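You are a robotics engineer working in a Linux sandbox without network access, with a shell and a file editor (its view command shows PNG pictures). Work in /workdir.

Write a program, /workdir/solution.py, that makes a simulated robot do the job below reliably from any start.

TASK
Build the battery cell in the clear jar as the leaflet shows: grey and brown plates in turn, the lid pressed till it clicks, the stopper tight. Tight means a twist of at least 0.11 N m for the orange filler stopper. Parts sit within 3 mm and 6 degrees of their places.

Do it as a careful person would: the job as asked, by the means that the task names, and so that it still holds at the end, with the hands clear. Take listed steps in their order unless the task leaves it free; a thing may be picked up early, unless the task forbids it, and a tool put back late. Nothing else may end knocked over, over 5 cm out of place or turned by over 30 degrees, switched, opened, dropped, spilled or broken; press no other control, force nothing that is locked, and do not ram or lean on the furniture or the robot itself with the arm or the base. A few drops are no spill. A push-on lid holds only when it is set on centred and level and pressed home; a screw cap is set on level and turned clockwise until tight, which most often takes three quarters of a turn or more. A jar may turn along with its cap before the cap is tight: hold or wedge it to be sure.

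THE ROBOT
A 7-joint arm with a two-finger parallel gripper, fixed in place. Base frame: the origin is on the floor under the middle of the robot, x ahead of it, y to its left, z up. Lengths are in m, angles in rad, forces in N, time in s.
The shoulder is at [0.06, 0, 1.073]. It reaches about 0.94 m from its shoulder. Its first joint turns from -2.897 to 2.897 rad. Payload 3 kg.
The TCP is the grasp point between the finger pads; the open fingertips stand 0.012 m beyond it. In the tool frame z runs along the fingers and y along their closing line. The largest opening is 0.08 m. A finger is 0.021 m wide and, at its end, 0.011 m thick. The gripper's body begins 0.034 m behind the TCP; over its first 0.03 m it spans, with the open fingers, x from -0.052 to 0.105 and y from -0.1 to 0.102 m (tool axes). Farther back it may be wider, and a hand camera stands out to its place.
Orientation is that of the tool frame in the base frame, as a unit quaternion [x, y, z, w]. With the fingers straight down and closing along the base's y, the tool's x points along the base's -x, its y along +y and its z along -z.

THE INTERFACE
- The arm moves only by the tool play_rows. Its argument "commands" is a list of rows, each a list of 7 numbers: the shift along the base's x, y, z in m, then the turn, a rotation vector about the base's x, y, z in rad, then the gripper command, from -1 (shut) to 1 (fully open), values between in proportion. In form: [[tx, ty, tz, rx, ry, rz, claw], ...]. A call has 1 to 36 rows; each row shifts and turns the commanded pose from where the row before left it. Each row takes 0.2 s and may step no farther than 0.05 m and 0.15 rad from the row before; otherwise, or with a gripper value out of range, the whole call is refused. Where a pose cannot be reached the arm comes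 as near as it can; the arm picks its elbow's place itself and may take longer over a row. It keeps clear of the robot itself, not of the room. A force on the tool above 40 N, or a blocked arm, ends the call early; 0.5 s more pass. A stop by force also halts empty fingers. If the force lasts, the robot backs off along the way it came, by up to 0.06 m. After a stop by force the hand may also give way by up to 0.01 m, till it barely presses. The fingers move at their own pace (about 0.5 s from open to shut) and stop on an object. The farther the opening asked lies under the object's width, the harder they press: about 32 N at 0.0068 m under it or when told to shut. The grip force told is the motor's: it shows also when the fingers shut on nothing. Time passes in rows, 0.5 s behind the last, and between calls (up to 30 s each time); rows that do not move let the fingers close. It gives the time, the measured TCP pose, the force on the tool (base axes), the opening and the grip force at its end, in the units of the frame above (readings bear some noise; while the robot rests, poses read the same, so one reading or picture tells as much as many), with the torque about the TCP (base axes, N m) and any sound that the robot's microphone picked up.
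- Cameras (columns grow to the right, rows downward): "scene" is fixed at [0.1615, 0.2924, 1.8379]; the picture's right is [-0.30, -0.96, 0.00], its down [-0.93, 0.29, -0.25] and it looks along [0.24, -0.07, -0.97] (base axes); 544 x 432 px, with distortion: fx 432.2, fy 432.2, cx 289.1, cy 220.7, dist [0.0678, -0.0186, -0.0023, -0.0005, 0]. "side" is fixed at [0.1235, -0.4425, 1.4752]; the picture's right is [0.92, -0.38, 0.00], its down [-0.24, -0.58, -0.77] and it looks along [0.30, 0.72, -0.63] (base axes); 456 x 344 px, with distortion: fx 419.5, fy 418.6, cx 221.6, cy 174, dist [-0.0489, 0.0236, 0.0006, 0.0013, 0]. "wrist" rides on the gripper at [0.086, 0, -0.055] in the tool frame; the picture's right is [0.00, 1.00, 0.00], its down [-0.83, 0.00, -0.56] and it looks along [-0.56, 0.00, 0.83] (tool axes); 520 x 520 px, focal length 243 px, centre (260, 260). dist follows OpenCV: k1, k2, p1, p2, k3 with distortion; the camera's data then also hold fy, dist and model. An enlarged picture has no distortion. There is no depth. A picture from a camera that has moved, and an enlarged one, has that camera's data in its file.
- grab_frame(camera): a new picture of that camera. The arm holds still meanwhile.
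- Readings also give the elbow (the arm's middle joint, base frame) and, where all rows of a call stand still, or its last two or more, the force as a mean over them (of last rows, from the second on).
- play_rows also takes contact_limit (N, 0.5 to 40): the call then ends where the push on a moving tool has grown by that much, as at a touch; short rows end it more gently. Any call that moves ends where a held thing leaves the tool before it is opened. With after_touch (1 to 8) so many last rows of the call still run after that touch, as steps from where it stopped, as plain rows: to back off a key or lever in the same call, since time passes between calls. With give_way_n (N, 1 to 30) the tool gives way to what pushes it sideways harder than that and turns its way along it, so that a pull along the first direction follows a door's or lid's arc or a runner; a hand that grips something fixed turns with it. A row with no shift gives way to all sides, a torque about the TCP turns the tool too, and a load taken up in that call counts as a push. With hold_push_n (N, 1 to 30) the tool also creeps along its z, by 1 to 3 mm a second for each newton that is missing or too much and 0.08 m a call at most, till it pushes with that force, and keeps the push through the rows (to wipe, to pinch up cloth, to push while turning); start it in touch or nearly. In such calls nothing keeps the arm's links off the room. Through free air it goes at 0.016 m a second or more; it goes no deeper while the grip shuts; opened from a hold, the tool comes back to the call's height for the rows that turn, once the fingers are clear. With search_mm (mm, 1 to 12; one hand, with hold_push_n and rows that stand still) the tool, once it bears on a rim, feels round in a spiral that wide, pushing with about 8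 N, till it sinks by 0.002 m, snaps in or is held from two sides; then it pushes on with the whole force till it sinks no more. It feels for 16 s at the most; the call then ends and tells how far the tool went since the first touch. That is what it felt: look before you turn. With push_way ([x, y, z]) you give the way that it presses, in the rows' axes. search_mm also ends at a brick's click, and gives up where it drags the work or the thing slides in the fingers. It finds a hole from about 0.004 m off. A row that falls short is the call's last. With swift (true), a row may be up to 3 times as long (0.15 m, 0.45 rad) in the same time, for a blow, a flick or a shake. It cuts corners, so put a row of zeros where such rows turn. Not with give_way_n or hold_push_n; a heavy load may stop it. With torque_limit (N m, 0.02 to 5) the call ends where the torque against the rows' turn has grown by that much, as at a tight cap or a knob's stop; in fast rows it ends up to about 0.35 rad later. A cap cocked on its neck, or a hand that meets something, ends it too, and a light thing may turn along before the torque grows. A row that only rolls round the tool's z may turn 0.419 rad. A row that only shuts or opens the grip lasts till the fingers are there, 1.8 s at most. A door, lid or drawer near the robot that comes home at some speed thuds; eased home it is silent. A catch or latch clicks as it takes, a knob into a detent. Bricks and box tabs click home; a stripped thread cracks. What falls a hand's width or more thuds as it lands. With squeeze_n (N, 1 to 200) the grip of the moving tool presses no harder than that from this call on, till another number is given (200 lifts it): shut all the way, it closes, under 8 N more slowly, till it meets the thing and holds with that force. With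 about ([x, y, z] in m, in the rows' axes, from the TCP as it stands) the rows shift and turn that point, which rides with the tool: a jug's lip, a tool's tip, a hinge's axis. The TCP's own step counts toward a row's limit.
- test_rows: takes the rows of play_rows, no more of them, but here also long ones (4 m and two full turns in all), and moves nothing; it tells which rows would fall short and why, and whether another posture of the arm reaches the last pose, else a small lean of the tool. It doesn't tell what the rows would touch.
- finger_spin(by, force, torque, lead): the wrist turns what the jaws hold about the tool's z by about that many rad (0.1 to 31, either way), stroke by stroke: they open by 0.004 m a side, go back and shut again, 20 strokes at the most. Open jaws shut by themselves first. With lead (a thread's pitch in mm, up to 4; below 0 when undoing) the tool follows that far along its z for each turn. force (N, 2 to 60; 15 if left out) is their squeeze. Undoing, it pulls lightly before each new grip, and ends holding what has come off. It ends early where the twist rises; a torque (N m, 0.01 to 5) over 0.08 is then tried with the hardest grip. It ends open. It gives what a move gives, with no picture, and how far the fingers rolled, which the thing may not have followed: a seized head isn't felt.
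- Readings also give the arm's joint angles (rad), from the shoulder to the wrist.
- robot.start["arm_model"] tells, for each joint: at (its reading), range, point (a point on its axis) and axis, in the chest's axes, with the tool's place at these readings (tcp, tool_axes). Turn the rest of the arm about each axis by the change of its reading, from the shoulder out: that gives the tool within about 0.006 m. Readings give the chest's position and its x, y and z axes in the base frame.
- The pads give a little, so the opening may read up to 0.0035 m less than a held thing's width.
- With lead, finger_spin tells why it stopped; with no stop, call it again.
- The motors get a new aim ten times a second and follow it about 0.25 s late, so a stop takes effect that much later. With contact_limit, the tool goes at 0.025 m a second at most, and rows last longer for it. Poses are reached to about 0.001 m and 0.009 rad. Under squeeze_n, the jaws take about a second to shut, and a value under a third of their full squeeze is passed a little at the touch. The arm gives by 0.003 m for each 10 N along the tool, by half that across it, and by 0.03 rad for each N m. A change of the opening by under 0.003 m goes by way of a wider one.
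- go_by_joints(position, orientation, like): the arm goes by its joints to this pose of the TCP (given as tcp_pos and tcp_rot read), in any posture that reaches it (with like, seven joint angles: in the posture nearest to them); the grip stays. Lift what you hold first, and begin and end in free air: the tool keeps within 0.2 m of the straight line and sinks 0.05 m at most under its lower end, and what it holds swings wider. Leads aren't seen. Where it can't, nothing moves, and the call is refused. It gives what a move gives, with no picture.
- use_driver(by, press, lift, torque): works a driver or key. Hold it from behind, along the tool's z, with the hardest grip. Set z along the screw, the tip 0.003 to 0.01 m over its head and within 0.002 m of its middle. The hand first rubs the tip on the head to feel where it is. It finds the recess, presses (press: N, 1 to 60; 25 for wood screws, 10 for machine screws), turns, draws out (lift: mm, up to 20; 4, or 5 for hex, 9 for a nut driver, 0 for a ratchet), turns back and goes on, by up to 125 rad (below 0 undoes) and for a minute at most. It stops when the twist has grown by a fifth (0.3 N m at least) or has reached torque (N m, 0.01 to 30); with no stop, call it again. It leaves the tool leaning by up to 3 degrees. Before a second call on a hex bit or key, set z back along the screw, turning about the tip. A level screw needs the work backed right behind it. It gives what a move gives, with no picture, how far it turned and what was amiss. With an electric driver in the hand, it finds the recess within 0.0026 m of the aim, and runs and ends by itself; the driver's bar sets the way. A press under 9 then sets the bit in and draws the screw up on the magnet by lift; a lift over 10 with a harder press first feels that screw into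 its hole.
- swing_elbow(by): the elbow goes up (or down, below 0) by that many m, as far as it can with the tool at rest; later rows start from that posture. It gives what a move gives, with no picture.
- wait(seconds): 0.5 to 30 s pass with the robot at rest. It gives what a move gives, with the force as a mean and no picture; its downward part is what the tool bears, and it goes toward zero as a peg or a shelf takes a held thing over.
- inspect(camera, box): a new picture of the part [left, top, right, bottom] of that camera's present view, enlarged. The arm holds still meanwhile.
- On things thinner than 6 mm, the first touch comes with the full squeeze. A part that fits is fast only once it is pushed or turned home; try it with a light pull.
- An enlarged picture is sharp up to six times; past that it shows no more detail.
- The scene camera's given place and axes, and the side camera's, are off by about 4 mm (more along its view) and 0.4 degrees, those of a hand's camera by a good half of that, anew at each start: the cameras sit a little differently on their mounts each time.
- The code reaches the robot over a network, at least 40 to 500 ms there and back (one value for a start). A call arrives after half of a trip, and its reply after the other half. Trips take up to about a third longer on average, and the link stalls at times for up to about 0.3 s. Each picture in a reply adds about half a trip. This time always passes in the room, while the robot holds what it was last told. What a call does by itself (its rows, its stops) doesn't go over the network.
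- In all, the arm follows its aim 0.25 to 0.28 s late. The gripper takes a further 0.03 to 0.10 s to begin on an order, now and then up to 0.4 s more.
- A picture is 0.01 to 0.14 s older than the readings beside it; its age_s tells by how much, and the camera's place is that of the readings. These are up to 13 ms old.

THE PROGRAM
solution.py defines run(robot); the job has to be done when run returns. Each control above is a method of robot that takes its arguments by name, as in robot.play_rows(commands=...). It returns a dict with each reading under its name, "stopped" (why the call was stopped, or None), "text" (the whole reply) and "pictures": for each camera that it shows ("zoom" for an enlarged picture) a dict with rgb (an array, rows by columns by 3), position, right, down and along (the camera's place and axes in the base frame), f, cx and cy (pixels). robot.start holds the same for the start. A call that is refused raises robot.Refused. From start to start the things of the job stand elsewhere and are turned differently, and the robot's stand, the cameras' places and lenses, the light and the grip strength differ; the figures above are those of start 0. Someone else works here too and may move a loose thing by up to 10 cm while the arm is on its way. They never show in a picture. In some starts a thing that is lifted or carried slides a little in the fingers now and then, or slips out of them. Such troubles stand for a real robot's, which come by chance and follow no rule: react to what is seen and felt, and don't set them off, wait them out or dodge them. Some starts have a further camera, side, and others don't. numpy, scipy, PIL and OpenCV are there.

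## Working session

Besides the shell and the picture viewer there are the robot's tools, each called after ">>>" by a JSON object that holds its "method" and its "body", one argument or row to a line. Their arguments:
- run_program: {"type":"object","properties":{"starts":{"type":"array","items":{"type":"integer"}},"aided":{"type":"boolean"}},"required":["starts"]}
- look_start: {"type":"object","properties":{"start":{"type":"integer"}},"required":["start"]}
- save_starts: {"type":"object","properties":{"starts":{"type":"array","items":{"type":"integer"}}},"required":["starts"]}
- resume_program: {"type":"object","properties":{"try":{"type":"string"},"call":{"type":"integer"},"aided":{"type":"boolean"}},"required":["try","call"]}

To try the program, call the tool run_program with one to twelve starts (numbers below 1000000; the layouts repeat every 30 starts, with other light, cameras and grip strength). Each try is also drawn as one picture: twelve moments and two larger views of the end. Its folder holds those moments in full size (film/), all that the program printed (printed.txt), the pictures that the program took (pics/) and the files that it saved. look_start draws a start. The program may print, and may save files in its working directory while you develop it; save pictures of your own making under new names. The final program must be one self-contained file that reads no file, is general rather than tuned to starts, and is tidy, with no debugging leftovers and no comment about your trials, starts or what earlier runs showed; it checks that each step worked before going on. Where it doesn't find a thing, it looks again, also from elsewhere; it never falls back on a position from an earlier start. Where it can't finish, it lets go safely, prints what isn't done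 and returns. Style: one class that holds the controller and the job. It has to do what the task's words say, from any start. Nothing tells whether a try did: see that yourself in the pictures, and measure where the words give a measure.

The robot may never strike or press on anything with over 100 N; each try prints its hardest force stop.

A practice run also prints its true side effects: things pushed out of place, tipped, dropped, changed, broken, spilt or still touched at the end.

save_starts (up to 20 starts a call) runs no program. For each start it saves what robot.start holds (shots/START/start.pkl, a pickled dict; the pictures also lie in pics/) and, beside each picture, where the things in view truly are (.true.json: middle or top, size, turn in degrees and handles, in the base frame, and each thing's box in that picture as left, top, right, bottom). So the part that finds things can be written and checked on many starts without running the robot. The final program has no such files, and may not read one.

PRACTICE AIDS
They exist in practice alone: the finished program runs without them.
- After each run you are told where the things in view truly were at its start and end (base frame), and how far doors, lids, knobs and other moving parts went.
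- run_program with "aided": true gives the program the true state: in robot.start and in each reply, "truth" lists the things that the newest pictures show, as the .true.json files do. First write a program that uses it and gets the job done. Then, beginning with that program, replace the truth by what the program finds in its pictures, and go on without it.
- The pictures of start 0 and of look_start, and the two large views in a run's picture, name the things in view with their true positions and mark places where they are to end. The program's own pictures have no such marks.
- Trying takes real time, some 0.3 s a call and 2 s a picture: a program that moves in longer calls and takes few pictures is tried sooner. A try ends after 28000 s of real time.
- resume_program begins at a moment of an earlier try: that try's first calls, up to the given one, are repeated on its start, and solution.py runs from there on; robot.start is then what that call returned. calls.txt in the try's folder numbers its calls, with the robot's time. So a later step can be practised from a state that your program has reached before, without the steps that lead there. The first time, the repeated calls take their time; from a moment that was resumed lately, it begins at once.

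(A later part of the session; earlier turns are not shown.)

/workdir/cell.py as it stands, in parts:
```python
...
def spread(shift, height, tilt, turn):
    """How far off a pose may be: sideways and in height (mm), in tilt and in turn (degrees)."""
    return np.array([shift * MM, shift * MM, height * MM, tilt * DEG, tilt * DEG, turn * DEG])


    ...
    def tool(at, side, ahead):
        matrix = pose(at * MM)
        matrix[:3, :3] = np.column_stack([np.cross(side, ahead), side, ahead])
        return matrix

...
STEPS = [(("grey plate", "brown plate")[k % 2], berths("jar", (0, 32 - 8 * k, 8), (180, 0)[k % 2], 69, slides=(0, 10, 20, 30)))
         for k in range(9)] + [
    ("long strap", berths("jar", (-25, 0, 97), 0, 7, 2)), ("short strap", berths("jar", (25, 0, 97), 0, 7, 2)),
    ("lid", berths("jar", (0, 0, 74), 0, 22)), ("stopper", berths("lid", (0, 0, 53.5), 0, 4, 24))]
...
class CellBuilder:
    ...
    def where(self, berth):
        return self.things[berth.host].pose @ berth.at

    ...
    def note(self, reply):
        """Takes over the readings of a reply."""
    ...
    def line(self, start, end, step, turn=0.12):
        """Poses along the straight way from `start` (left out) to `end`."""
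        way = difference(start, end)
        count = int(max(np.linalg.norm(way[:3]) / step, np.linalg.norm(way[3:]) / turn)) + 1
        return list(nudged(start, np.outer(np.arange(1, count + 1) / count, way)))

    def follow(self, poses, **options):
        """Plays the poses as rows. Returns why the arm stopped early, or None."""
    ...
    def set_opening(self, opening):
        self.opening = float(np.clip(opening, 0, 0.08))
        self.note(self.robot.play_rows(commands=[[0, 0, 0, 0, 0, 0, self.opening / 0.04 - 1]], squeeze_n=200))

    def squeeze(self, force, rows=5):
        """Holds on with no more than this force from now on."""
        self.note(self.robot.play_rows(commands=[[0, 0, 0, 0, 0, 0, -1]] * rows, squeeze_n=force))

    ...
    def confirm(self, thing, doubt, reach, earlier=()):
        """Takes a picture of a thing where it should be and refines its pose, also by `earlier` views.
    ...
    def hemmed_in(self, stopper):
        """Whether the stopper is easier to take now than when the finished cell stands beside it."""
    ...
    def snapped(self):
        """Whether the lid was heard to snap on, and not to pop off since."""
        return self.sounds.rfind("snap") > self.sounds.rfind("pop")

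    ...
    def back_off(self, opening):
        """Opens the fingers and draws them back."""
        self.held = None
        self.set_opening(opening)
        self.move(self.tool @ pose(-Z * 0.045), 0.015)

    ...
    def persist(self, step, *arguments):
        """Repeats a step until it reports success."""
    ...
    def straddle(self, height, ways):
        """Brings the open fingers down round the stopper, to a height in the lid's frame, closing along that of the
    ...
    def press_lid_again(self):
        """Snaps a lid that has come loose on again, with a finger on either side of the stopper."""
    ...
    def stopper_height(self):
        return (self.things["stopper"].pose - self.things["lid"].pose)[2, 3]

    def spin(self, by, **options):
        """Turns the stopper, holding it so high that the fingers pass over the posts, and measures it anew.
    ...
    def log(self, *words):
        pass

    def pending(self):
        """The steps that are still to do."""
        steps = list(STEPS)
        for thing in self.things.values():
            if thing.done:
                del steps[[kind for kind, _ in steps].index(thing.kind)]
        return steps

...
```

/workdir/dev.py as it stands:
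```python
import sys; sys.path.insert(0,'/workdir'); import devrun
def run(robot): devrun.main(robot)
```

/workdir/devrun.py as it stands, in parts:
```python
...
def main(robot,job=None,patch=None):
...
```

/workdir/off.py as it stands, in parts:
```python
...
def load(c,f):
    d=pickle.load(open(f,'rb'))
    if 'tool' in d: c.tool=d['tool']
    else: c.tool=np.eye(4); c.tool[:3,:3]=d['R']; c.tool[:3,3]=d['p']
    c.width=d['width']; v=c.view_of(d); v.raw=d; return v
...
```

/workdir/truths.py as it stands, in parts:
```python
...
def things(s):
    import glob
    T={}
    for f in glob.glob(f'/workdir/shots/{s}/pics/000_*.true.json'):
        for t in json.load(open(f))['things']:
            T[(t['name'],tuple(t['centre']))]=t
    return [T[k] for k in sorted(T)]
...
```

View /tmp/a.png

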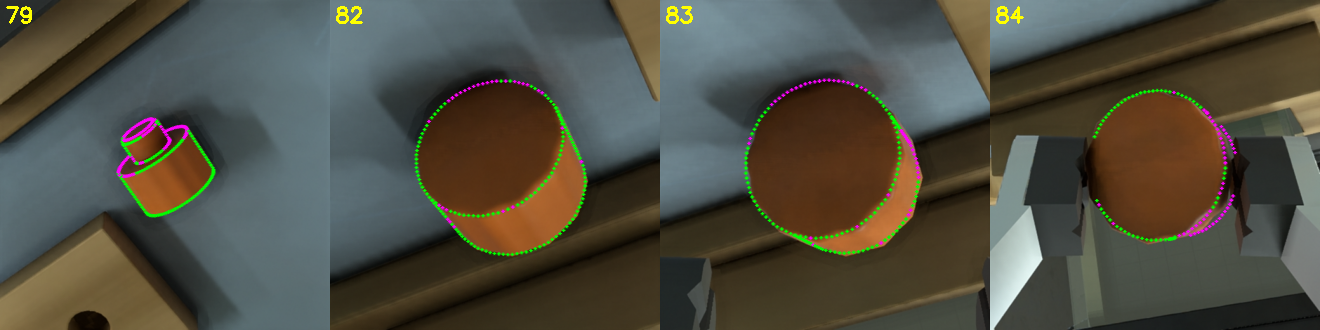

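```bash
cd /workdir; cp dev.py solution.py; cat > sq <<'E'
#!/bin/bash
for d in runs/$1_*; do echo "== ${d#runs/} $(grep -h "INJECT\|Trying\|Giving\|passed its\|HEARD\|Error\|could not\|built\|drag" $d/log.txt | sed 's/Trying again, as //' | cut -c1-80 | uniq -c | sed 's/^ *//; s/^1 //' | head -${2:-14} | tr '\n' ';')"; done
E
chmod +x sq
```

```text
(no output)
```

>>> {"method": "run_program", "body": {
  "starts": [254,257,258,50,53,54,57,58,59,282,312,342]
}}

```text
start 254: the program ran to its end; ended at 586 s after 285 calls; force stops 0; side effects: none; picture: runs/053_start254/film.png
truly, at the start (base frame, m): grey negative plate middle [0.076, 0.69, 0.794], turned -55.0 degrees; grey negative plate middle [0.109, 0.713, 0.794], turned -55.0 degrees; grey negative plate middle [0.141, 0.736, 0.794], turned -55.0 degrees; grey negative plate middle [0.174, 0.758, 0.794], turned -55.0 degrees; grey negative plate middle [0.207, 0.781, 0.794], turned -55.0 degrees; long post strap middle [-0.017, 0.826, 0.758], turned -35.0 degrees; brown positive plate middle [0.433, 0.27, 0.794], turned -58.0 degrees; brown positive plate middle [0.467, 0.291, 0.794], turned -58.0 degrees; brown positive plate middle [0.501, 0.312, 0.794], turned -58.0 degrees; brown positive plate middle [0.535, 0.333, 0.794], turned -58.0 degrees; short post strap middle [0.518, 0.468, 0.758], turned -99.0 degrees; black cell lid middle [0.293, 0.683, 0.767], turned 37.0 degrees; orange filler stopper middle [0.142, 0.479, 0.754], turned -51.0 degrees; clear cell jar middle [0.29, 0.502, 0.792], turned -45.0 degrees
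truly, at the end (base frame, m): grey negative plate middle [0.313, 0.525, 0.808], turned -45.0 degrees; grey negative plate middle [0.301, 0.514, 0.808], turned -45.0 degrees; grey negative plate middle [0.29, 0.503, 0.808], turned -45.0 degrees; grey negative plate middle [0.279, 0.492, 0.808], turned -45.0 degrees; grey negative plate middle [0.268, 0.48, 0.808], turned -45.0 degrees; long post strap middle [0.273, 0.521, 0.867], turned -45.0 degrees; brown positive plate middle [0.307, 0.52, 0.808], turned -45.0 degrees; brown positive plate middle [0.296, 0.509, 0.808], turned -45.0 degrees; brown positive plate middle [0.284, 0.498, 0.808], turned -45.0 degrees; brown positive plate middle [0.273, 0.486, 0.808], turned -45.0 degrees; short post strap middle [0.308, 0.486, 0.867], turned -46.0 degrees; black cell lid middle [0.29, 0.503, 0.854], turned -45.0 degrees; orange filler stopper middle [0.29, 0.503, 0.887], turned 31.0 degrees; clear cell jar middle [0.29, 0.503, 0.792], turned -45.0 degrees

start 257: the program ran to its end; ended at 557 s after 264 calls; force stops 0; side effects: none; picture: runs/053_start257/film.png
truly, at the start (base frame, m): grey negative plate middle [-0.012, 0.526, 0.794], turned -37.0 degrees; grey negative plate middle [0.012, 0.558, 0.794], turned -37.0 degrees; grey negative plate middle [0.036, 0.59, 0.794], turned -37.0 degrees; grey negative plate middle [0.06, 0.622, 0.794], turned -37.0 degrees; grey negative plate middle [0.084, 0.654, 0.794], turned -37.0 degrees; long post strap middle [0.257, 0.805, 0.758], turned -143.0 degrees; brown positive plate middle [0.314, 0.264, 0.794], turned -77.0 degrees; brown positive plate middle [0.353, 0.272, 0.794], turned -77.0 degrees; brown positive plate middle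 [0.392, 0.281, 0.794], turned -77.0 degrees; brown positive plate middle [0.431, 0.29, 0.794], turned -77.0 degrees; short post strap middle [0.528, 0.205, 0.758], turned 146.0 degrees; black cell lid middle [0.24, 0.659, 0.767], turned -82.0 degrees; orange filler stopper middle [0.52, 0.331, 0.754], turned -42.0 degrees; grey plate board middle [0.036, 0.59, 0.753], turned -37.0 degrees; clear cell jar middle [0.219, 0.502, 0.792], turned -45.0 degrees
truly, at the end (base frame, m): grey negative plate middle [0.242, 0.525, 0.808], turned -45.0 degrees; grey negative plate middle [0.23, 0.513, 0.808], turned -45.0 degrees; grey negative plate middle [0.22, 0.501, 0.808], turned -45.0 degrees; grey negative plate middle [0.208, 0.491, 0.808], turned -45.0 degrees; grey negative plate middle [0.197, 0.479, 0.808], turned -45.0 degrees; long post strap middle [0.202, 0.52, 0.867], turned -45.0 degrees; brown positive plate middle [0.236, 0.519, 0.808], turned -45.0 degrees; brown positive plate middle [0.225, 0.507, 0.808], turned -45.0 degrees; brown positive plate middle [0.213, 0.496, 0.808], turned -45.0 degrees; brown positive plate middle [0.202, 0.484, 0.808], turned -45.0 degrees; short post strap middle [0.237, 0.484, 0.867], turned 135.0 degrees; black cell lid middle [0.219, 0.502, 0.854], turned -45.0 degrees; orange filler stopper middle [0.219, 0.502, 0.887], turned 29.0 degrees; clear cell jar middle [0.219, 0.502, 0.792], turned -45.0 degrees; brown plate board middle [0.373, 0.277, 0.753], turned -77.0 degrees

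start 258: the program ran to its end; ended at 850 s after 421 calls; force stops 4, the hardest at 42 N; side effects: none; picture: runs/053_start258/film.png
truly, at the start (base frame, m): grey negative plate middle [0.078, 0.729, 0.794], turned -36.0 degrees; grey negative plate middle [0.101, 0.761, 0.794], turned -36.0 degrees; grey negative plate middle [0.125, 0.793, 0.794], turned -36.0 degrees; grey negative plate middle [0.148, 0.826, 0.794], turned -36.0 degrees; grey negative plate middle [0.172, 0.858, 0.794], turned -36.0 degrees; long post strap middle [0.156, 0.516, 0.758], turned 39.0 degrees; brown positive plate middle [0.419, 0.395, 0.794], turned -38.0 degrees; brown positive plate middle [0.444, 0.427, 0.794], turned -38.0 degrees; brown positive plate middle [0.469, 0.458, 0.794], turned -38.0 degrees; brown positive plate middle [0.494, 0.49, 0.794], turned -38.0 degrees; short post strap middle [0.355, 0.343, 0.758], turned 159.0 degrees; black cell lid middle [0.286, 0.747, 0.767], turned 62.0 degrees; orange filler stopper middle [0.549, 0.582, 0.754], turned 34.0 degrees; brown plate board middle [0.456, 0.442, 0.753], turned -38.0 degrees
truly, at the end (base frame, m): grey negative plate middle [0.277, 0.632, 0.808], turned -45.0 degrees; grey negative plate middle [0.266, 0.62, 0.808], turned -45.0 degrees; grey negative plate middle [0.254, 0.609, 0.808], turned -45.0 degrees; grey negative plate middle [0.243, 0.598, 0.808], turned -45.0 degrees; grey negative plate middle [0.232, 0.586, 0.808], turned -45.0 degrees; long post strap middle [0.238, 0.627, 0.867], turned 135.0 degrees; brown positive plate middle [0.272, 0.626, 0.808], turned -45.0 degrees; brown positive plate middle [0.261, 0.615, 0.808], turned -45.0 degrees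; brown positive plate middle [0.249, 0.604, 0.808], turned -45.0 degrees; brown positive plate middle [0.238, 0.592, 0.808], turned -45.0 degrees; short post strap middle [0.272, 0.592, 0.867], turned 134.0 degrees; black cell lid middle [0.255, 0.608, 0.854], turned -45.0 degrees; orange filler stopper middle [0.255, 0.608, 0.888], turned -146.0 degrees; clear cell jar middle [0.255, 0.609, 0.792], turned -45.0 degrees

start 50: the program ran to its end; ended at 543 s after 264 calls; force stops 0; side effects: none; picture: runs/053_start50/film.png
truly, at the start (base frame, m): grey negative plate middle [0.411, 0.525, 0.794], turned -105.0 degrees; grey negative plate middle [0.45, 0.514, 0.794], turned -105.0 degrees; grey negative plate middle [0.488, 0.504, 0.794], turned -105.0 degrees; grey negative plate middle [0.527, 0.493, 0.794], turned -105.0 degrees; grey negative plate middle [0.566, 0.482, 0.794], turned -105.0 degrees; long post strap middle [0.684, 0.511, 0.758], turned -149.0 degrees; brown positive plate middle [0.401, 0.046, 0.794], turned -121.0 degrees; brown positive plate middle [0.435, 0.026, 0.794], turned -121.0 degrees; brown positive plate middle [0.47, 0.006, 0.794], turned -121.0 degrees; brown positive plate middle [0.504, -0.015, 0.794], turned -121.0 degrees; short post strap middle [0.731, 0.095, 0.758], turned -84.0 degrees; black cell lid middle [0.698, 0.314, 0.767], turned 15.0 degrees; orange filler stopper middle [0.678, 0.425, 0.754], turned 96.0 degrees; grey plate board middle [0.488, 0.504, 0.753], turned -105.0 degrees; clear cell jar middle [0.51, 0.25, 0.792], turned -90.0 degrees
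truly, at the end (base frame, m): grey negative plate middle [0.542, 0.249, 0.808], turned -90.0 degrees; grey negative plate middle [0.526, 0.249, 0.808], turned -90.0 degrees; grey negative plate middle [0.51, 0.249, 0.808], turned -90.0 degrees; grey negative plate middle [0.494, 0.249, 0.808], turned -90.0 degrees; grey negative plate middle [0.478, 0.249, 0.808], turned -90.0 degrees; long post strap middle [0.511, 0.274, 0.867], turned -90.0 degrees; brown positive plate middle [0.534, 0.25, 0.808], turned -90.0 degrees; brown positive plate middle [0.518, 0.249, 0.808], turned -90.0 degrees; brown positive plate middle [0.502, 0.249, 0.808], turned -90.0 degrees; brown positive plate middle [0.486, 0.25, 0.808], turned -90.0 degrees; short post strap middle [0.51, 0.224, 0.867], turned -90.0 degrees; black cell lid middle [0.51, 0.249, 0.853], turned -90.0 degrees; orange filler stopper middle [0.51, 0.249, 0.887], turned 111.0 degrees; clear cell jar middle [0.51, 0.25, 0.792], turned -90.0 degrees; brown plate board middle [0.453, 0.016, 0.753], turned -121.0 degrees

start 53: the program ran to its end; ended at 570 s after 297 calls; force stops 0; side effects: none; picture: runs/053_start53/film.png
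truly, at the start (base frame, m): grey negative plate middle [0.047, 0.531, 0.794], turned -59.0 degrees; grey negative plate middle [0.081, 0.552, 0.794], turned -59.0 degrees; grey negative plate middle [0.116, 0.573, 0.794], turned -59.0 degrees; grey negative plate middle [0.15, 0.593, 0.794], turned -59.0 degrees; grey negative plate middle [0.184, 0.614, 0.794], turned -59.0 degrees; long post strap middle [0.166, 0.839, 0.758], turned 154.0 degrees; brown positive plate middle [0.47, 0.319, 0.794], turned -25.0 degrees; brown positive plate middle [0.487, 0.355, 0.794], turned -25.0 degrees; brown positive plate middle [0.504, 0.391, 0.794], turned -25.0 degrees; brown positive plate middle [0.521, 0.427, 0.794], turned -25.0 degrees; short post strap middle [0.265, 0.338, 0.758], turned 88.0 degrees; black cell lid middle [0.325, 0.624, 0.767], turned 123.0 degrees; orange filler stopper middle [0.384, 0.252, 0.754], turned 44.0 degrees; clear cell jar middle [0.255, 0.467, 0.792], turned -45.0 degrees; vent rest middle [0.414, 0.513, 0.748], turned -45.0 degrees; grey plate board middle [0.116, 0.573, 0.753], turned -59.0 degrees
truly, at the end (base frame, m): grey negative plate middle [0.277, 0.49, 0.808], turned -45.0 degrees; grey negative plate middle [0.266, 0.479, 0.808], turned -45.0 degrees; grey negative plate middle [0.254, 0.467, 0.808], turned -45.0 degrees; grey negative plate middle [0.243, 0.456, 0.808], turned -45.0 degrees; grey negative plate middle [0.231, 0.445, 0.808], turned -45.0 degrees; long post strap middle [0.236, 0.485, 0.867], turned -45.0 degrees; brown positive plate middle [0.271, 0.484, 0.808], turned -45.0 degrees; brown positive plate middle [0.26, 0.473, 0.808], turned -45.0 degrees; brown positive plate middle [0.248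, 0.461, 0.808], turned -45.0 degrees; brown positive plate middle [0.237, 0.45, 0.808], turned -45.0 degrees; short post strap middle [0.271, 0.45, 0.867], turned 135.0 degrees; black cell lid middle [0.254, 0.467, 0.853], turned -46.0 degrees; orange filler stopper middle [0.254, 0.467, 0.887], turned 106.0 degrees; clear cell jar middle [0.254, 0.467, 0.792], turned -45.0 degrees; grey plate board middle [0.116, 0.573, 0.753], turned -59.0 degrees

start 54: the program ran to its end; ended at 517 s after 251 calls; force stops 0; side effects: none; picture: runs/053_start54/film.png
truly, at the start (base frame, m): grey negative plate middle [0.419, 0.484, 0.794], turned -103.0 degrees; grey negative plate middle [0.458, 0.475, 0.794], turned -103.0 degrees; grey negative plate middle [0.497, 0.466, 0.794], turned -103.0 degrees; grey negative plate middle [0.536, 0.457, 0.794], turned -103.0 degrees; grey negative plate middle [0.575, 0.448, 0.794], turned -103.0 degrees; long post strap middle [0.595, 0.335, 0.758], turned 90.0 degrees; brown positive plate middle [0.65, -0.026, 0.794], turned -89.0 degrees; brown positive plate middle [0.69, -0.025, 0.794], turned -89.0 degrees; brown positive plate middle [0.73, -0.025, 0.794], turned -89.0 degrees; brown positive plate middle [0.77, -0.025, 0.794], turned -89.0 degrees; short post strap middle [0.57, -0.078, 0.758], turned 125.0 degrees; black cell lid middle [0.728, 0.292, 0.767], turned 45.0 degrees; orange filler stopper middle [0.424, 0.344, 0.754], turned 35.0 degrees; clear cell jar middle [0.56, 0.2, 0.792], turned -90.0 degrees; grey plate board middle [0.497, 0.466, 0.753], turned -103.0 degrees; vent rest middle [0.705, 0.12, 0.748], turned -90.0 degrees
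truly, at the end (base frame, m): grey negative plate middle [0.592, 0.199, 0.808], turned -90.0 degrees; grey negative plate middle [0.576, 0.199, 0.808], turned -90.0 degrees; grey negative plate middle [0.56, 0.2, 0.808], turned -90.0 degrees; grey negative plate middle [0.544, 0.199, 0.808], turned -90.0 degrees; grey negative plate middle [0.528, 0.199, 0.808], turned -90.0 degrees; long post strap middle [0.56, 0.224, 0.867], turned 91.0 degrees; brown positive plate middle [0.584, 0.199, 0.808], turned -90.0 degrees; brown positive plate middle [0.568, 0.199, 0.808], turned -90.0 degrees; brown positive plate middle [0.552, 0.199, 0.808], turned -90.0 degrees; brown positive plate middle [0.536, 0.199, 0.808], turned -90.0 degrees; short post strap middle [0.56, 0.174, 0.867], turned 90.0 degrees; black cell lid middle [0.56, 0.2, 0.854], turned -90.0 degrees; orange filler stopper middle [0.56, 0.2, 0.887], turned 61.0 degrees; clear cell jar middle [0.56, 0.2, 0.792], turned -90.0 degrees

start 57: the program ran to its end; ended at 583 s after 274 calls; force stops 0; side effects: none; picture: runs/053_start57/film.png
truly, at the start (base frame, m): grey negative plate middle [0.358, 0.357, 0.794], turned -94.0 degrees; grey negative plate middle [0.398, 0.354, 0.794], turned -94.0 degrees; grey negative plate middle [0.438, 0.351, 0.794], turned -94.0 degrees; grey negative plate middle [0.477, 0.348, 0.794], turned -94.0 degrees; grey negative plate middle [0.517, 0.345, 0.794], turned -94.0 degrees; long post strap middle [0.47, 0.55, 0.758], turned -156.0 degrees; brown positive plate middle [0.498, -0.098, 0.794], turned -107.0 degrees; brown positive plate middle [0.537, -0.11, 0.794], turned -107.0 degrees; brown positive plate middle [0.575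, -0.121, 0.794], turned -107.0 degrees; brown positive plate middle [0.613, -0.133, 0.794], turned -107.0 degrees; short post strap middle [0.379, -0.077, 0.758], turned 117.0 degrees; black cell lid middle [0.63, 0.266, 0.767], turned -62.0 degrees; orange filler stopper middle [0.619, 0.144, 0.754], turned 107.0 degrees; clear cell jar middle [0.46, 0.1, 0.792], turned -90.0 degrees; brown plate board middle [0.556, -0.116, 0.753], turned -107.0 degrees; vent rest middle [0.605, 0.02, 0.748], turned -90.0 degrees
truly, at the end (base frame, m): grey negative plate middle [0.492, 0.1, 0.808], turned -90.0 degrees; grey negative plate middle [0.475, 0.099, 0.808], turned -90.0 degrees; grey negative plate middle [0.46, 0.1, 0.808], turned -90.0 degrees; grey negative plate middle [0.443, 0.1, 0.808], turned -90.0 degrees; grey negative plate middle [0.428, 0.1, 0.808], turned -90.0 degrees; long post strap middle [0.46, 0.125, 0.867], turned 90.0 degrees; brown positive plate middle [0.483, 0.099, 0.808], turned -90.0 degrees; brown positive plate middle [0.467, 0.1, 0.808], turned -90.0 degrees; brown positive plate middle [0.451, 0.099, 0.808], turned -90.0 degrees; brown positive plate middle [0.436, 0.099, 0.808], turned -90.0 degrees; short post strap middle [0.46, 0.074, 0.867], turned 90.0 degrees; black cell lid middle [0.459, 0.1, 0.853], turned -90.0 degrees; orange filler stopper middle [0.459, 0.1, 0.887], turned 147.0 degrees; clear cell jar middle [0.46, 0.1, 0.792], turned -90.0 degrees; vent rest middle [0.605, 0.02, 0.748], turned -90.0 degrees

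start 58: the program ran to its end; ended at 562 s after 265 calls; force stops 0; side effects: none; picture: runs/053_start58/film.png
truly, at the start (base frame, m): grey negative plate middle [0.54, 0.44, 0.794], turned -90.0 degrees; grey negative plate middle [0.58, 0.44, 0.794], turned -90.0 degrees; grey negative plate middle [0.62, 0.44, 0.794], turned -90.0 degrees; grey negative plate middle [0.66, 0.44, 0.794], turned -90.0 degrees; grey negative plate middle [0.7, 0.44, 0.794], turned -90.0 degrees; long post strap middle [0.576, 0.537, 0.758], turned -68.0 degrees; brown positive plate middle [0.51, -0.006, 0.794], turned -81.0 degrees; brown positive plate middle [0.549, 0.0, 0.794], turned -81.0 degrees; brown positive plate middle [0.589, 0.007, 0.794], turned -81.0 degrees; brown positive plate middle [0.628, 0.013, 0.794], turned -81.0 degrees; short post strap middle [0.522, -0.117, 0.758], turned -73.0 degrees; black cell lid middle [0.781, 0.292, 0.767], turned 25.0 degrees; orange filler stopper middle [0.686, -0.223, 0.754], turned -36.0 degrees; clear cell jar middle [0.61, 0.2, 0.792], turned -90.0 degrees; brown plate board middle [0.569, 0.003, 0.753], turned -81.0 degrees; grey plate board middle [0.62, 0.44, 0.753], turned -90.0 degrees
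truly, at the end (base frame, m): grey negative plate middle [0.642, 0.201, 0.808], turned -90.0 degrees; grey negative plate middle [0.626, 0.201, 0.808], turned -90.0 degrees; grey negative plate middle [0.61, 0.201, 0.808], turned -90.0 degrees; grey negative plate middle [0.594, 0.201, 0.808], turned -90.0 degrees; grey negative plate middle [0.578, 0.201, 0.808], turned -90.0 degrees; long post strap middle [0.61, 0.226, 0.867], turned -90.0 degrees; brown positive plate middle [0.634, 0.201, 0.808], turned -90.0 degrees; brown positive plate middle [0.618, 0.201, 0.808], turned -90.0 degrees; brown positive plate middle [0.602, 0.201, 0.808], turned -90.0 degrees; brown positive plate middle [0.586, 0.201, 0.808], turned -90.0 degrees; short post strap middle [0.609, 0.176, 0.867], turned -90.0 degrees; black cell lid middle [0.61, 0.2, 0.854], turned -90.0 degrees; orange filler stopper middle [0.61, 0.2, 0.887], turned 40.0 degrees; clear cell jar middle [0.61, 0.2, 0.792], turned -90.0 degrees; brown plate board middle [0.569, 0.004, 0.753], turned -81.0 degrees

start 59: the program ran to its end; ended at 578 s after 286 calls; force stops 0; side effects: none; picture: runs/053_start59/film.png
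truly, at the start (base frame, m): grey negative plate middle [0.018, 0.501, 0.794], turned -42.0 degrees; grey negative plate middle [0.044, 0.531, 0.794], turned -42.0 degrees; grey negative plate middle [0.071, 0.561, 0.794], turned -42.0 degrees; grey negative plate middle [0.098, 0.59, 0.794], turned -42.0 degrees; grey negative plate middle [0.125, 0.62, 0.794], turned -42.0 degrees; long post strap middle [-0.092, 0.773, 0.758], turned -62.0 degrees; brown positive plate middle [0.323, 0.201, 0.794], turned -36.0 degrees; brown positive plate middle [0.346, 0.233, 0.794], turned -36.0 degrees; brown positive plate middle [0.37, 0.266, 0.794], turned -36.0 degrees; brown positive plate middle [0.393, 0.298, 0.794], turned -36.0 degrees; short post strap middle [0.592, 0.405, 0.758], turned 67.0 degrees; black cell lid middle [0.19, 0.34, 0.767], turned 55.0 degrees; orange filler stopper middle [0.365, 0.642, 0.754], turned 134.0 degrees; brown plate board middle [0.358, 0.249, 0.753], turned -36.0 degrees; clear cell jar middle [0.255, 0.467, 0.792], turned -45.0 degrees; vent rest middle [0.414, 0.513, 0.748], turned -45.0 degrees
truly, at the end (base frame, m): grey negative plate middle [0.277, 0.49, 0.808], turned -45.0 degrees; grey negative plate middle [0.266, 0.479, 0.808], turned -45.0 degrees; grey negative plate middle [0.254, 0.467, 0.808], turned -45.0 degrees; grey negative plate middle [0.243, 0.455, 0.808], turned -45.0 degrees; grey negative plate middle [0.232, 0.444, 0.808], turned -45.0 degrees; long post strap middle [0.237, 0.484, 0.867], turned -46.0 degrees; brown positive plate middle [0.271, 0.484, 0.808], turned -45.0 degrees; brown positive plate middle [0.26, 0.473, 0.808], turned -45.0 degrees; brown positive plate middle [0.249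, 0.461, 0.808], turned -45.0 degrees; brown positive plate middle [0.237, 0.45, 0.808], turned -45.0 degrees; short post strap middle [0.272, 0.45, 0.867], turned 134.0 degrees; black cell lid middle [0.255, 0.467, 0.853], turned -45.0 degrees; orange filler stopper middle [0.255, 0.467, 0.887], turned 176.0 degrees; clear cell jar middle [0.255, 0.467, 0.792], turned -45.0 degrees; brown plate board middle [0.358, 0.249, 0.753], turned -36.0 degrees

start 282: the program ran to its end; ended at 626 s after 299 calls; force stops 0; side effects: none; picture: runs/053_start282/film.png
truly, at the start (base frame, m): grey negative plate middle [0.382, 0.428, 0.794], turned -106.0 degrees; grey negative plate middle [0.421, 0.417, 0.794], turned -106.0 degrees; grey negative plate middle [0.459, 0.406, 0.794], turned -106.0 degrees; grey negative plate middle [0.497, 0.394, 0.794], turned -106.0 degrees; grey negative plate middle [0.536, 0.383, 0.794], turned -106.0 degrees; long post strap middle [0.464, 0.643, 0.758], turned -27.0 degrees; brown positive plate middle [0.558, 0.005, 0.794], turned -103.0 degrees; brown positive plate middle [0.597, -0.004, 0.794], turned -103.0 degrees; brown positive plate middle [0.636, -0.012, 0.794], turned -103.0 degrees; brown positive plate middle [0.675, -0.021, 0.794], turned -103.0 degrees; short post strap middle [0.486, -0.192, 0.758], turned 115.0 degrees; black cell lid middle [0.679, 0.244, 0.767], turned 8.0 degrees; orange filler stopper middle [0.618, 0.181, 0.754], turned -94.0 degrees; clear cell jar middle [0.51, 0.2, 0.792], turned -90.0 degrees; brown plate board middle [0.617, -0.008, 0.753], turned -103.0 degrees; vent rest middle [0.655, 0.12, 0.748], turned -90.0 degrees
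truly, at the end (base frame, m): grey negative plate middle [0.542, 0.2, 0.808], turned -91.0 degrees; grey negative plate middle [0.526, 0.2, 0.808], turned -90.0 degrees; grey negative plate middle [0.51, 0.2, 0.808], turned -90.0 degrees; grey negative plate middle [0.494, 0.201, 0.808], turned -90.0 degrees; grey negative plate middle [0.478, 0.201, 0.808], turned -90.0 degrees; long post strap middle [0.511, 0.225, 0.867], turned -91.0 degrees; brown positive plate middle [0.534, 0.2, 0.808], turned -90.0 degrees; brown positive plate middle [0.518, 0.2, 0.808], turned -90.0 degrees; brown positive plate middle [0.501, 0.2, 0.808], turned -90.0 degrees; brown positive plate middle [0.486, 0.2, 0.808], turned -90.0 degrees; short post strap middle [0.51, 0.175, 0.867], turned 90.0 degrees; black cell lid middle [0.509, 0.199, 0.853], turned -90.0 degrees; orange filler stopper middle [0.509, 0.199, 0.887], turned 15.0 degrees; clear cell jar middle [0.51, 0.2, 0.792], turned -90.0 degrees; vent rest middle [0.655, 0.12, 0.748], turned -90.0 degrees

start 312: the program ran to its end; ended at 562 s after 260 calls; force stops 0; side effects: none; picture: runs/053_start312/film.png
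truly, at the start (base frame, m): grey negative plate middle [0.382, 0.428, 0.794], turned -106.0 degrees; grey negative plate middle [0.421, 0.417, 0.794], turned -106.0 degrees; grey negative plate middle [0.459, 0.406, 0.794], turned -106.0 degrees; grey negative plate middle [0.497, 0.394, 0.794], turned -106.0 degrees; grey negative plate middle [0.536, 0.383, 0.794], turned -106.0 degrees; long post strap middle [0.464, 0.643, 0.758], turned -27.0 degrees; brown positive plate middle [0.558, 0.005, 0.794], turned -103.0 degrees; brown positive plate middle [0.597, -0.004, 0.794], turned -103.0 degrees; brown positive plate middle [0.636, -0.012, 0.794], turned -103.0 degrees; brown positive plate middle [0.675, -0.021, 0.794], turned -103.0 degrees; short post strap middle [0.486, -0.192, 0.758], turned 115.0 degrees; black cell lid middle [0.679, 0.244, 0.767], turned 8.0 degrees; orange filler stopper middle [0.618, 0.181, 0.754], turned -94.0 degrees; clear cell jar middle [0.51, 0.2, 0.792], turned -90.0 degrees; brown plate board middle [0.617, -0.008, 0.753], turned -103.0 degrees; vent rest middle [0.655, 0.12, 0.748], turned -90.0 degrees
truly, at the end (base frame, m): grey negative plate middle [0.541, 0.2, 0.808], turned -90.0 degrees; grey negative plate middle [0.526, 0.201, 0.808], turned -90.0 degrees; grey negative plate middle [0.509, 0.201, 0.808], turned -90.0 degrees; grey negative plate middle [0.493, 0.2, 0.808], turned -90.0 degrees; grey negative plate middle [0.477, 0.201, 0.808], turned -90.0 degrees; long post strap middle [0.51, 0.226, 0.867], turned -90.0 degrees; brown positive plate middle [0.533, 0.2, 0.808], turned -90.0 degrees; brown positive plate middle [0.517, 0.2, 0.808], turned -90.0 degrees; brown positive plate middle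 [0.501, 0.201, 0.808], turned -90.0 degrees; brown positive plate middle [0.485, 0.2, 0.808], turned -90.0 degrees; short post strap middle [0.51, 0.176, 0.867], turned 90.0 degrees; black cell lid middle [0.509, 0.2, 0.854], turned -90.0 degrees; orange filler stopper middle [0.509, 0.2, 0.887], turned -142.0 degrees; clear cell jar middle [0.51, 0.2, 0.792], turned -90.0 degrees

start 342: the program ran to its end; ended at 599 s after 249 calls; force stops 0; side effects: none; picture: runs/053_start342/film.png
truly, at the start (base frame, m): grey negative plate middle [0.382, 0.428, 0.794], turned -106.0 degrees; grey negative plate middle [0.421, 0.417, 0.794], turned -106.0 degrees; grey negative plate middle [0.459, 0.406, 0.794], turned -106.0 degrees; grey negative plate middle [0.497, 0.394, 0.794], turned -106.0 degrees; grey negative plate middle [0.536, 0.383, 0.794], turned -106.0 degrees; long post strap middle [0.464, 0.643, 0.758], turned -27.0 degrees; brown positive plate middle [0.558, 0.005, 0.794], turned -103.0 degrees; brown positive plate middle [0.597, -0.004, 0.794], turned -103.0 degrees; brown positive plate middle [0.636, -0.012, 0.794], turned -103.0 degrees; brown positive plate middle [0.675, -0.021, 0.794], turned -103.0 degrees; short post strap middle [0.486, -0.192, 0.758], turned 115.0 degrees; black cell lid middle [0.679, 0.244, 0.767], turned 8.0 degrees; orange filler stopper middle [0.618, 0.181, 0.754], turned -94.0 degrees; clear cell jar middle [0.51, 0.2, 0.792], turned -90.0 degrees; grey plate board middle [0.459, 0.406, 0.753], turned -106.0 degrees
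truly, at the end (base frame, m): grey negative plate middle [0.542, 0.2, 0.808], turned -91.0 degrees; grey negative plate middle [0.526, 0.201, 0.808], turned -91.0 degrees; grey negative plate middle [0.51, 0.2, 0.808], turned -91.0 degrees; grey negative plate middle [0.494, 0.2, 0.808], turned -91.0 degrees; grey negative plate middle [0.478, 0.2, 0.808], turned -91.0 degrees; long post strap middle [0.511, 0.225, 0.867], turned -91.0 degrees; brown positive plate middle [0.534, 0.199, 0.808], turned -91.0 degrees; brown positive plate middle [0.518, 0.2, 0.808], turned -91.0 degrees; brown positive plate middle [0.502, 0.2, 0.808], turned -90.0 degrees; brown positive plate middle [0.486, 0.2, 0.808], turned -91.0 degrees; short post strap middle [0.509, 0.175, 0.867], turned 89.0 degrees; black cell lid middle [0.51, 0.2, 0.854], turned -91.0 degrees; orange filler stopper middle [0.51, 0.2, 0.887], turned -117.0 degrees; clear cell jar middle [0.51, 0.2, 0.792], turned -91.0 degrees; vent rest middle [0.655, 0.12, 0.748], turned -90.0 degrees
```

```bash
cd /workdir; cp final_051.py solution.py; ./sq 053 20; grep -v "  cand\|find " runs/053_start258/log.txt | sed -n '/seated lid/,$p' | cut -c1-150 | head -70
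```

```text
== 053_start254 the grey plate 2 slipped out of the fingers.;[81|451] HEARD snap;[90|533] HEARD pop;[90|534] HEARD snap;The cell is built.;
== 053_start257 [75|432] HEARD snap;The cell is built.;
== 053_start258 the grey plate 1 slipped out of the fingers.;[87|510] HEARD snap;[96|602] HEARD pop;2 the lid does not snap on.;[99|680] STOPPED stopped in row 10: the force on the tool passed its limit at 41;2 the lid does not snap on.;[101|726] STOPPED stopped in row 4: the force on the tool passed its limit at 41;4 the lid does not snap on.;[105|818] STOPPED stopped in row 8: the force on the tool passed its limit at 42;the lid does not snap on.;[106|841] STOPPED stopped in row 10: the force on the tool passed its limit at 4;Giving up, as the lid does not snap on. Not done: tightening the stopper.;
== 053_start282 [76|418] HEARD snap;The cell is built.;
== 053_start312 [76|415] HEARD snap;The cell is built.;
== 053_start342 [76|468] HEARD snap;The cell is built.;
== 053_start50 [73|408] HEARD snap;The cell is built.;
== 053_start53 [78|435] HEARD snap;The cell is built.;
== 053_start54 [73|392] HEARD snap;The cell is built.;
== 053_start57 [76|463] HEARD snap;The cell is built.;
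== 053_start58 [74|440] HEARD snap;The cell is built.;
== 053_start59 the lid is not where it was.;[84|449] HEARD snap;The cell is built.;
[88|512] seated lid [-0.   0.6 -0.1 -0.1  0.  -0.1]
[91|526] plan stopper 0.68 (0.0286, array([ 0.,  0., -1.]), 'lid')
[92|538] confirm stopper 0.62 0.87 [ 0.1 -0.4  0.9 -0.4  0.2  0.7]
[93|542] confirm stopper 0.6 0.86 [ 0.  -0.2  0.6  0.4 -0.2  0.2]
[93|547] grip stopper 0.0274 [0.5 0.  0.3 0.1 0.4 0.3]
[94|548] held stopper [0.5, 0.44] 0.87 [ 0.5  0.7 -0.2  0.   0.1  0. ]
[94|548] plan stopper 0.67 (0.0274, array([ 0., -0., -1.]), 'lid')
[95|553] held stopper [0.56, 0.49] 0.9 [ 0.5 -0.  -0.2  0.4  0.5  0.1]
[95|559] lower stopper 3 0.6 [-0.1 -0.4 -0.1] snap
[96|562] confirm stopper 0.78 0.96 [ 1.3 -0.1 -0.5  0.3 -0.5 -0.5]
[96|562] seated stopper [ 0.4 -0.8  0.1  0.1 -0.4 -0.5]
[96|602] STOPPED it has come off its thread and is still held
[96|602] HEARD pop
[96|602] spin it has come off its thread and is still held 10.123 [ 1.6  0.5 -0.3  1.9  0.2  0.8  2.1]
[97|604] confirm stopper 0.72 0.88 [-0.6  0.5 -5.6 -0.2  0.6 -0.1]
[97|604] seated stopper [-0.1 -0.2 -5.6 -0.1  0.2 -0.6]
[97|604] height 0.0479
[97|625] press 15 0.8791 [ 0.5 -0.2  1.9] snappop
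[97|629] press 25 0.8791 [-0.4 -0.5  2.2] snappop
[97|632] press 30 0.879 [ -3.  -10.2  23. ] snappop
[98|636] confirm lid 0.76 0.86 [ 0.2  0.1  0.  -0.   0.2  0.1]
Trying again, as the lid does not snap on.
[98|650] press 15 0.879 [-0.1 -0.5  0.6] snappop
[98|653] press 25 0.8792 [-0.5 -0.7  1.7] snappop
[98|657] press 30 0.8791 [-1.8 -9.7 25.4] snappop
[99|661] confirm lid 0.76 0.87 [-0.1  0.4 -0.1  0.1 -0.  -0. ]
Trying again, as the lid does not snap on.
[99|674] press 15 0.8792 [ 0.6 -0.2  0.5] snappop
[99|678] press 25 0.879 [-0.8 -5.8 22.7] snappop
[99|680] STOPPED stopped in row 10: the force on the tool passed its limit at 41 N (the readings are from after the stop); the commanded pose is now t
[99|680] press 30 0.8792 [-1.6 -1.8  3. ] snappop
[100|683] confirm lid 0.8 0.89 [ 0.  -0.1 -0.1 -0.   0.   0. ]
Trying again, as the lid does not snap on.
[100|696] press 15 0.8792 [0.  0.2 1.3] snappop
[100|700] press 25 0.8791 [-0.7 -0.8  2.8] snappop
[100|703] press 30 0.879 [-3.5 -9.4 24. ] snappop
[101|707] confirm lid 0.8 0.89 [ 0.2  0.   0.   0.  -0.   0. ]
Trying again, as the lid does not snap on.
[101|721] press 15 0.8792 [-2.8 -1.8 13. ] snappop
[101|724] press 25 0.8791 [-3.  -9.3 33.8] snappop
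[101|726] STOPPED stopped in row 4: the force on the tool passed its limit at 41 N (the readings are from after the stop); the commanded pose is now t
[101|726] press 30 0.8791 [-0.8 -0.6  1.6] snappop
[102|728] confirm lid 0.79 0.88 [-0.1  0.1  0.  -0.1  0.  -0. ]
Trying again, as the lid does not snap on.
[102|742] press 15 0.879 [-0.4 -1.6  1.9] snappop
[102|745] press 25 0.8791 [-0.9 -1.2  2.4] snappop
[102|749] press 30 0.879 [-2.1 -6.5 24.8] snappop
[103|753] confirm lid 0.73 0.84 [ 0.   0.2 -0.2  0.1 -0.   0. ]
Trying again, as the lid does not snap on.
[103|764] press 15 0.8793 [-1.  -0.4  1.5] snappop
[103|768] press 25 0.8791 [-1.  -0.7  2. ] snappop
[103|771] press 30 0.879 [-1.5 -9.6 23. ] snappop
[104|775] confirm lid 0.78 0.88 [-0.  -0.5  0.2 -0.1  0.  -0. ]
Trying again, as the lid does not snap on.
[104|789] press 15 0.8792 [ 0.3 -0.4  1.3] snappop
[104|792] press 25 0.8792 [ 0.1 -0.6  2.3] snappop
[104|796] press 30 0.8791 [-1.9 -8.6 24.1] snappop
[105|800] confirm lid 0.73 0.86 [ 0.   0.3 -0.   0.  -0.1  0. ]
Trying again, as the lid does not snap on.
[105|812] press 15 0.8791 [-0.4 -0.6  1.7] snappop
[105|816] press 25 0.879 [-2.8 -8.  22.9] snappop
[105|818] STOPPED stopped in row 8: the force on the tool passed its limit at 42 N (the readings are from after the stop); the commanded pose is now t
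[105|818] press 30 0.8792 [-0.6 -2.6  1.8] snappop
[106|821] confirm lid 0.76 0.87 [-0.1  0.1 -0.  -0.   0.   0. ]
Trying again, as the lid does not snap on.
[106|835] press 15 0.8791 [ 0.1 -1.9  1.6] snappop
[106|838] press 25 0.8789 [-2.5 -6.2 22.1] snappop
[106|841] STOPPED stopped in row 10: the force on the tool passed its limit at 42 N (the readings are from after the stop); the commanded pose is now 
[106|841] press 30 0.8792 [ 0.1 -2.7  3.5] snappop
[107|844] confirm lid 0.78 0.87 [-0.1 -0.2  0.  -0.   0.1 -0. ]
```

```bash
cd /workdir; grep -h "HEARD" runs/*/log.txt | cut -d' ' -f3- | sort | uniq -c; ls runs/053_start258/pics | tail -2; f=$(ls runs/053_start258/pics/*.json | tail -1); python3 -c "import json;print(list(json.load(open('$f'))))"; python3 -c "
import pickle;d=pickle.load(open('runs/053_start258/v97.pkl','rb'));print([k for k in d])"; awk '$2>555 && $2<630' runs/053_start258/calls.txt | tr '\n' ';'
cat > spinx.py <<'E'
import numpy as np, os
def job(c,cell):
    MM,Z,pose,shifted=cell.MM,cell.Z,cell.pose,cell.shifted
    c.persist(c.survey)
    while c.pending():
        if not c.snapped() and c.hemmed_in(c.things["stopper"]): c.persist(c.advance,*cell.STEPS[-1],True)
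        c.persist(c.advance,*c.pending()[0],False)
    st=c.things['stopper']; H=lambda: round(c.stopper_height()/MM,1)
    def see():
        c.back_off(cell.STOPPER_WIDTH+cell.APPROACH); c.confirm(st,cell.spread(1,4,1,1),7*MM)
    def lidz():
        c.confirm(c.things['lid'],cell.spread(1,2,1,1),4*MM); return round((c.things['lid'].pose-c.where(cell.STEPS[-2][1][0]))[2,3]/MM,1)
    def stroke(by,squeeze=8,limit=.06):
        cell.SPIN_START=-2.2 if by>0 else 2.0
        c.straddle(c.stopper_height()+28.5*MM,cell.ROUND); cell.SPIN_START=-1.7
        c.opening=0; c.squeeze(squeeze); j=c.joints[6]; n=int(abs(by)/.3)+1; z=c.tool[2,3]
        r=c.note(c.robot.play_rows(commands=[[0,0,0,*(c.tool[:3,2]*by/n),-1]]*n,hold_push_n=3,torque_limit=limit))
        out=(round(c.joints[6]-j,1),round((c.tool[2,3]-z)/MM,1),c.force,np.round(r['wrist_torque'][2],3),r['stopped'] and r['stopped'][:70])
        see(); c.log('X stroke',round(by,1),*out,H(),c.sounds[-7:])
    def lift():
        c.straddle(c.stopper_height()+28.5*MM,cell.ROUND); c.set_opening(0); z=c.tool[2,3]
        s=c.follow(c.line(c.tool,shifted(c.tool,Z*4*MM),.5*MM),contact_limit=10); dz=(c.tool[2,3]-z)/MM
        s0=c.sounds[-7:]; c.back_off(cell.STOPPER_WIDTH+cell.APPROACH); c.log('X lift',round(dz,1),bool(s),s0,c.sounds[-7:],lidz())
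    def fix():
        for k in range(3):
            if c.snapped(): return
            c.log('X popped',lidz())
            try: c.press_lid_again(); c.log('X repressed',lidz())
            except RuntimeError as e: c.log('X',e); lift()
        see()
    def undo():
        for k in range(3):
            left=(52.3-H())/3.2*2*np.pi
            if left>.8: stroke(-min(left,4)); fix()
    fix()
    for cycle in range(3):
        for force in (3,2.0 if cycle%2 else 4):
            h=H(); c.straddle(c.stopper_height()+28.5*MM,cell.ROUND)
            r=c.note(c.robot.finger_spin(by=9,lead=3,force=force)); see()
            c.log('X fspin',force,h,H(),r['fingers rolled'],str(r['stopped'])[:30],c.sounds[-7:]); fix(); undo()
        for k in range(4): stroke(4); fix()
        h=H(); rose=c.spin(20,torque=cell.TWIST); c.log('X final',h,H(),rose,c.sounds[-7:]); fix()
        lift(); fix(); see()
        if cycle<2:
            c.spin(-1); fix(); undo()
    c.persist(c.tighten); c.persist(c.withdraw)
E
cat > solution.py <<'E'
import sys; sys.path.insert(0,'/workdir'); import devrun, spinx
def run(robot): devrun.main(robot,job=spinx.job)
E
```

```text
      2   m.STANDS['lid']=[m.X*np.pi]; m.GRIPS['lid']=m.OVERTURNED_LID_GRIPS; until(lambda z:z<-.5); c.log('HEARD overturned')
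     11 on its side
      9 overturned
     32 pop
      1 result grey plate 1 [  0. -10.   0.] [-129.9    4.2    0. ] [-128.8    3.2   -0.2] [  0. -10.   0.]
      1 result grey plate 1 [  0. -10.   0.] [-53.2 109.6   0. ] [-53.7 106.6  -0.1] [ -0. -10.   0.]
      1 result grey plate 1 [  0. -10.   0.] [38.7 61.6  0. ] [33.2 52.3  0.1] [  0. -10.   0.]
      1 result grey plate 1 [ -0. -10.   0.] [-95.1  68.7   0. ] [-61.7 -42.5   0.2] [  0. -10.   0.]
      1 result grey plate 1 [ 0. 10. -0.] [-98.6 -20.3   0. ] [-88.1 -17.2   0.2] [ 0. 10. -0.]
      1 result grey plate 1 [ 0. 10. -0.] [87.  53.6  0. ] [85.6 53.   0.2] [ 0. 10. -0.]
      1 result grey plate 1 [-0. 10.  0.] [36.7 63.   0. ] [ 2.8  6.3 -0.3] [-0. 10.  0.]
      1 result grey plate 1 [-0. 10.  0.] [48.8 69.3  0. ] [-2.6 -1.9 -0.2] [ 0. 10.  0.]
      1 result grey plate 1 [-0. 10.  0.] [49.4 70.8  0. ] [0.6 1.4 0.1] [ 0. 10.  0.]
      1 result grey plate 1 [-0. 10. -0.] [-92.8 -13.2   0. ] [-91.5 -12.9  -0.2] [-0. 10. -0.]
      1 result grey plate 1 [-0. 10. -0.] [84.  37.3  0. ] [82.3 37.  -0.1] [ 0. 10. -0.]
      1 result lid [  0.   0. -10.] [ 79.8 -79.8   0. ] [ 51.4 -39.6  -0.1] [  0.   0. -10.]
      1 result lid [  0.  -0. -10.] [  2.5 -80.2   0. ] [  0.7 -73.7   0. ] [ -0.2   0.  -10. ]
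      1 result lid [  0.  -0. -10.] [ 90.4 -46.9   0. ] [ 42.8 -24.3  -0.1] [  0.  -0. -10.]
      1 result lid [  0.  -0. -10.] [-21.9  99.6   0. ] [-19.3  93.4   0. ] [ -0.   0. -10.]
      1 result lid [  0.1  -0.1 -10. ] [-19.4 101.    0. ] [-12.5  38.2  -0. ] [  0.  -0. -10.]
      1 result lid [ -0.   0. -10.] [ 86.7 -23.7   0. ] [ 84.3 -22.5   0. ] [  0.   -0.1 -10. ]
      1 result lid [ -0.   0. -10.] [ 97.  -38.9   0. ] [ 64.5 -18.7   0.1] [ -0.  -0. -10.]
      1 result long strap [ 0.  0. 10.] [72. 44.  0.] [3.4 0.9 0.3] [-0.  0. 10.]
      1 result long strap [ 0. -0. 10.] [-83.4 -39.9   0. ] [-3.8 -1.8 -0.2] [ 0. -0. 10.]
      1 result long strap [ 0. -0. 10.] [68.5 43.1  0. ] [ 0.8  1.2 -0.2] [-0.  0. 10.]
      1 result long strap [ 0. -0. 10.] [88.4 23.1  0. ] [87.5 22.1 -0.1] [-0.  0. 10.]
      1 result long strap [-0.  0. 10.] [ 24.6 -87.3   0. ] [ 1.9 -8.4  0.3] [ 0.  0. 10.]
      1 result long strap [-0.  0. 10.] [-19.1  78.6   0. ] [-0.1  2.3 -0. ] [-0.  0. 10.]
      1 result long strap [-0.  0. 10.] [-19.3  80.    0. ] [0.  1.3 0.1] [-0.  0. 10.]
      1 result long strap [-0.  0. 10.] [-24.6 -76.6   0. ] [ -1.  -16.8   0. ] [ 0. -0. 10.]
      1 result long strap [-0. -0. 10.] [96.  -0.3  0. ] [87.7 -3.1 -0.1] [ 0. -0. 10.]
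    189 snap
     56 thud
465_zoom.json
465_zoom.png
['position', 'right', 'down', 'along', 'f', 'cx', 'cy', 'age_s']
['position', 'right', 'down', 'along', 'f', 'cx', 'cy', 'age_s', 'rgb', 'tool', 'width', 'state']
271 555.2 s play_rows;272 556.9 s play_rows;273 559.1 s play_rows;274 560.2 s play_rows;275 561.7 s play_rows;276 561.9 s inspect;277 565.1 s play_rows;278 566.2 s play_rows;279 567.3 s play_rows;280 568.6 s play_rows;281 571.1 s play_rows;282 601.9 s finger_spin;283 603.0 s play_rows;284 604.5 s play_rows;285 604.7 s inspect;286 611.7 s play_rows;287 613.2 s play_rows;288 614.3 s play_rows;289 615.5 s play_rows;290 616.6 s play_rows;291 619.1 s play_rows;292 620.3 s play_rows;293 621.4 s play_rows;294 624.9 s play_rows;295 628.6 s play_rows;
```

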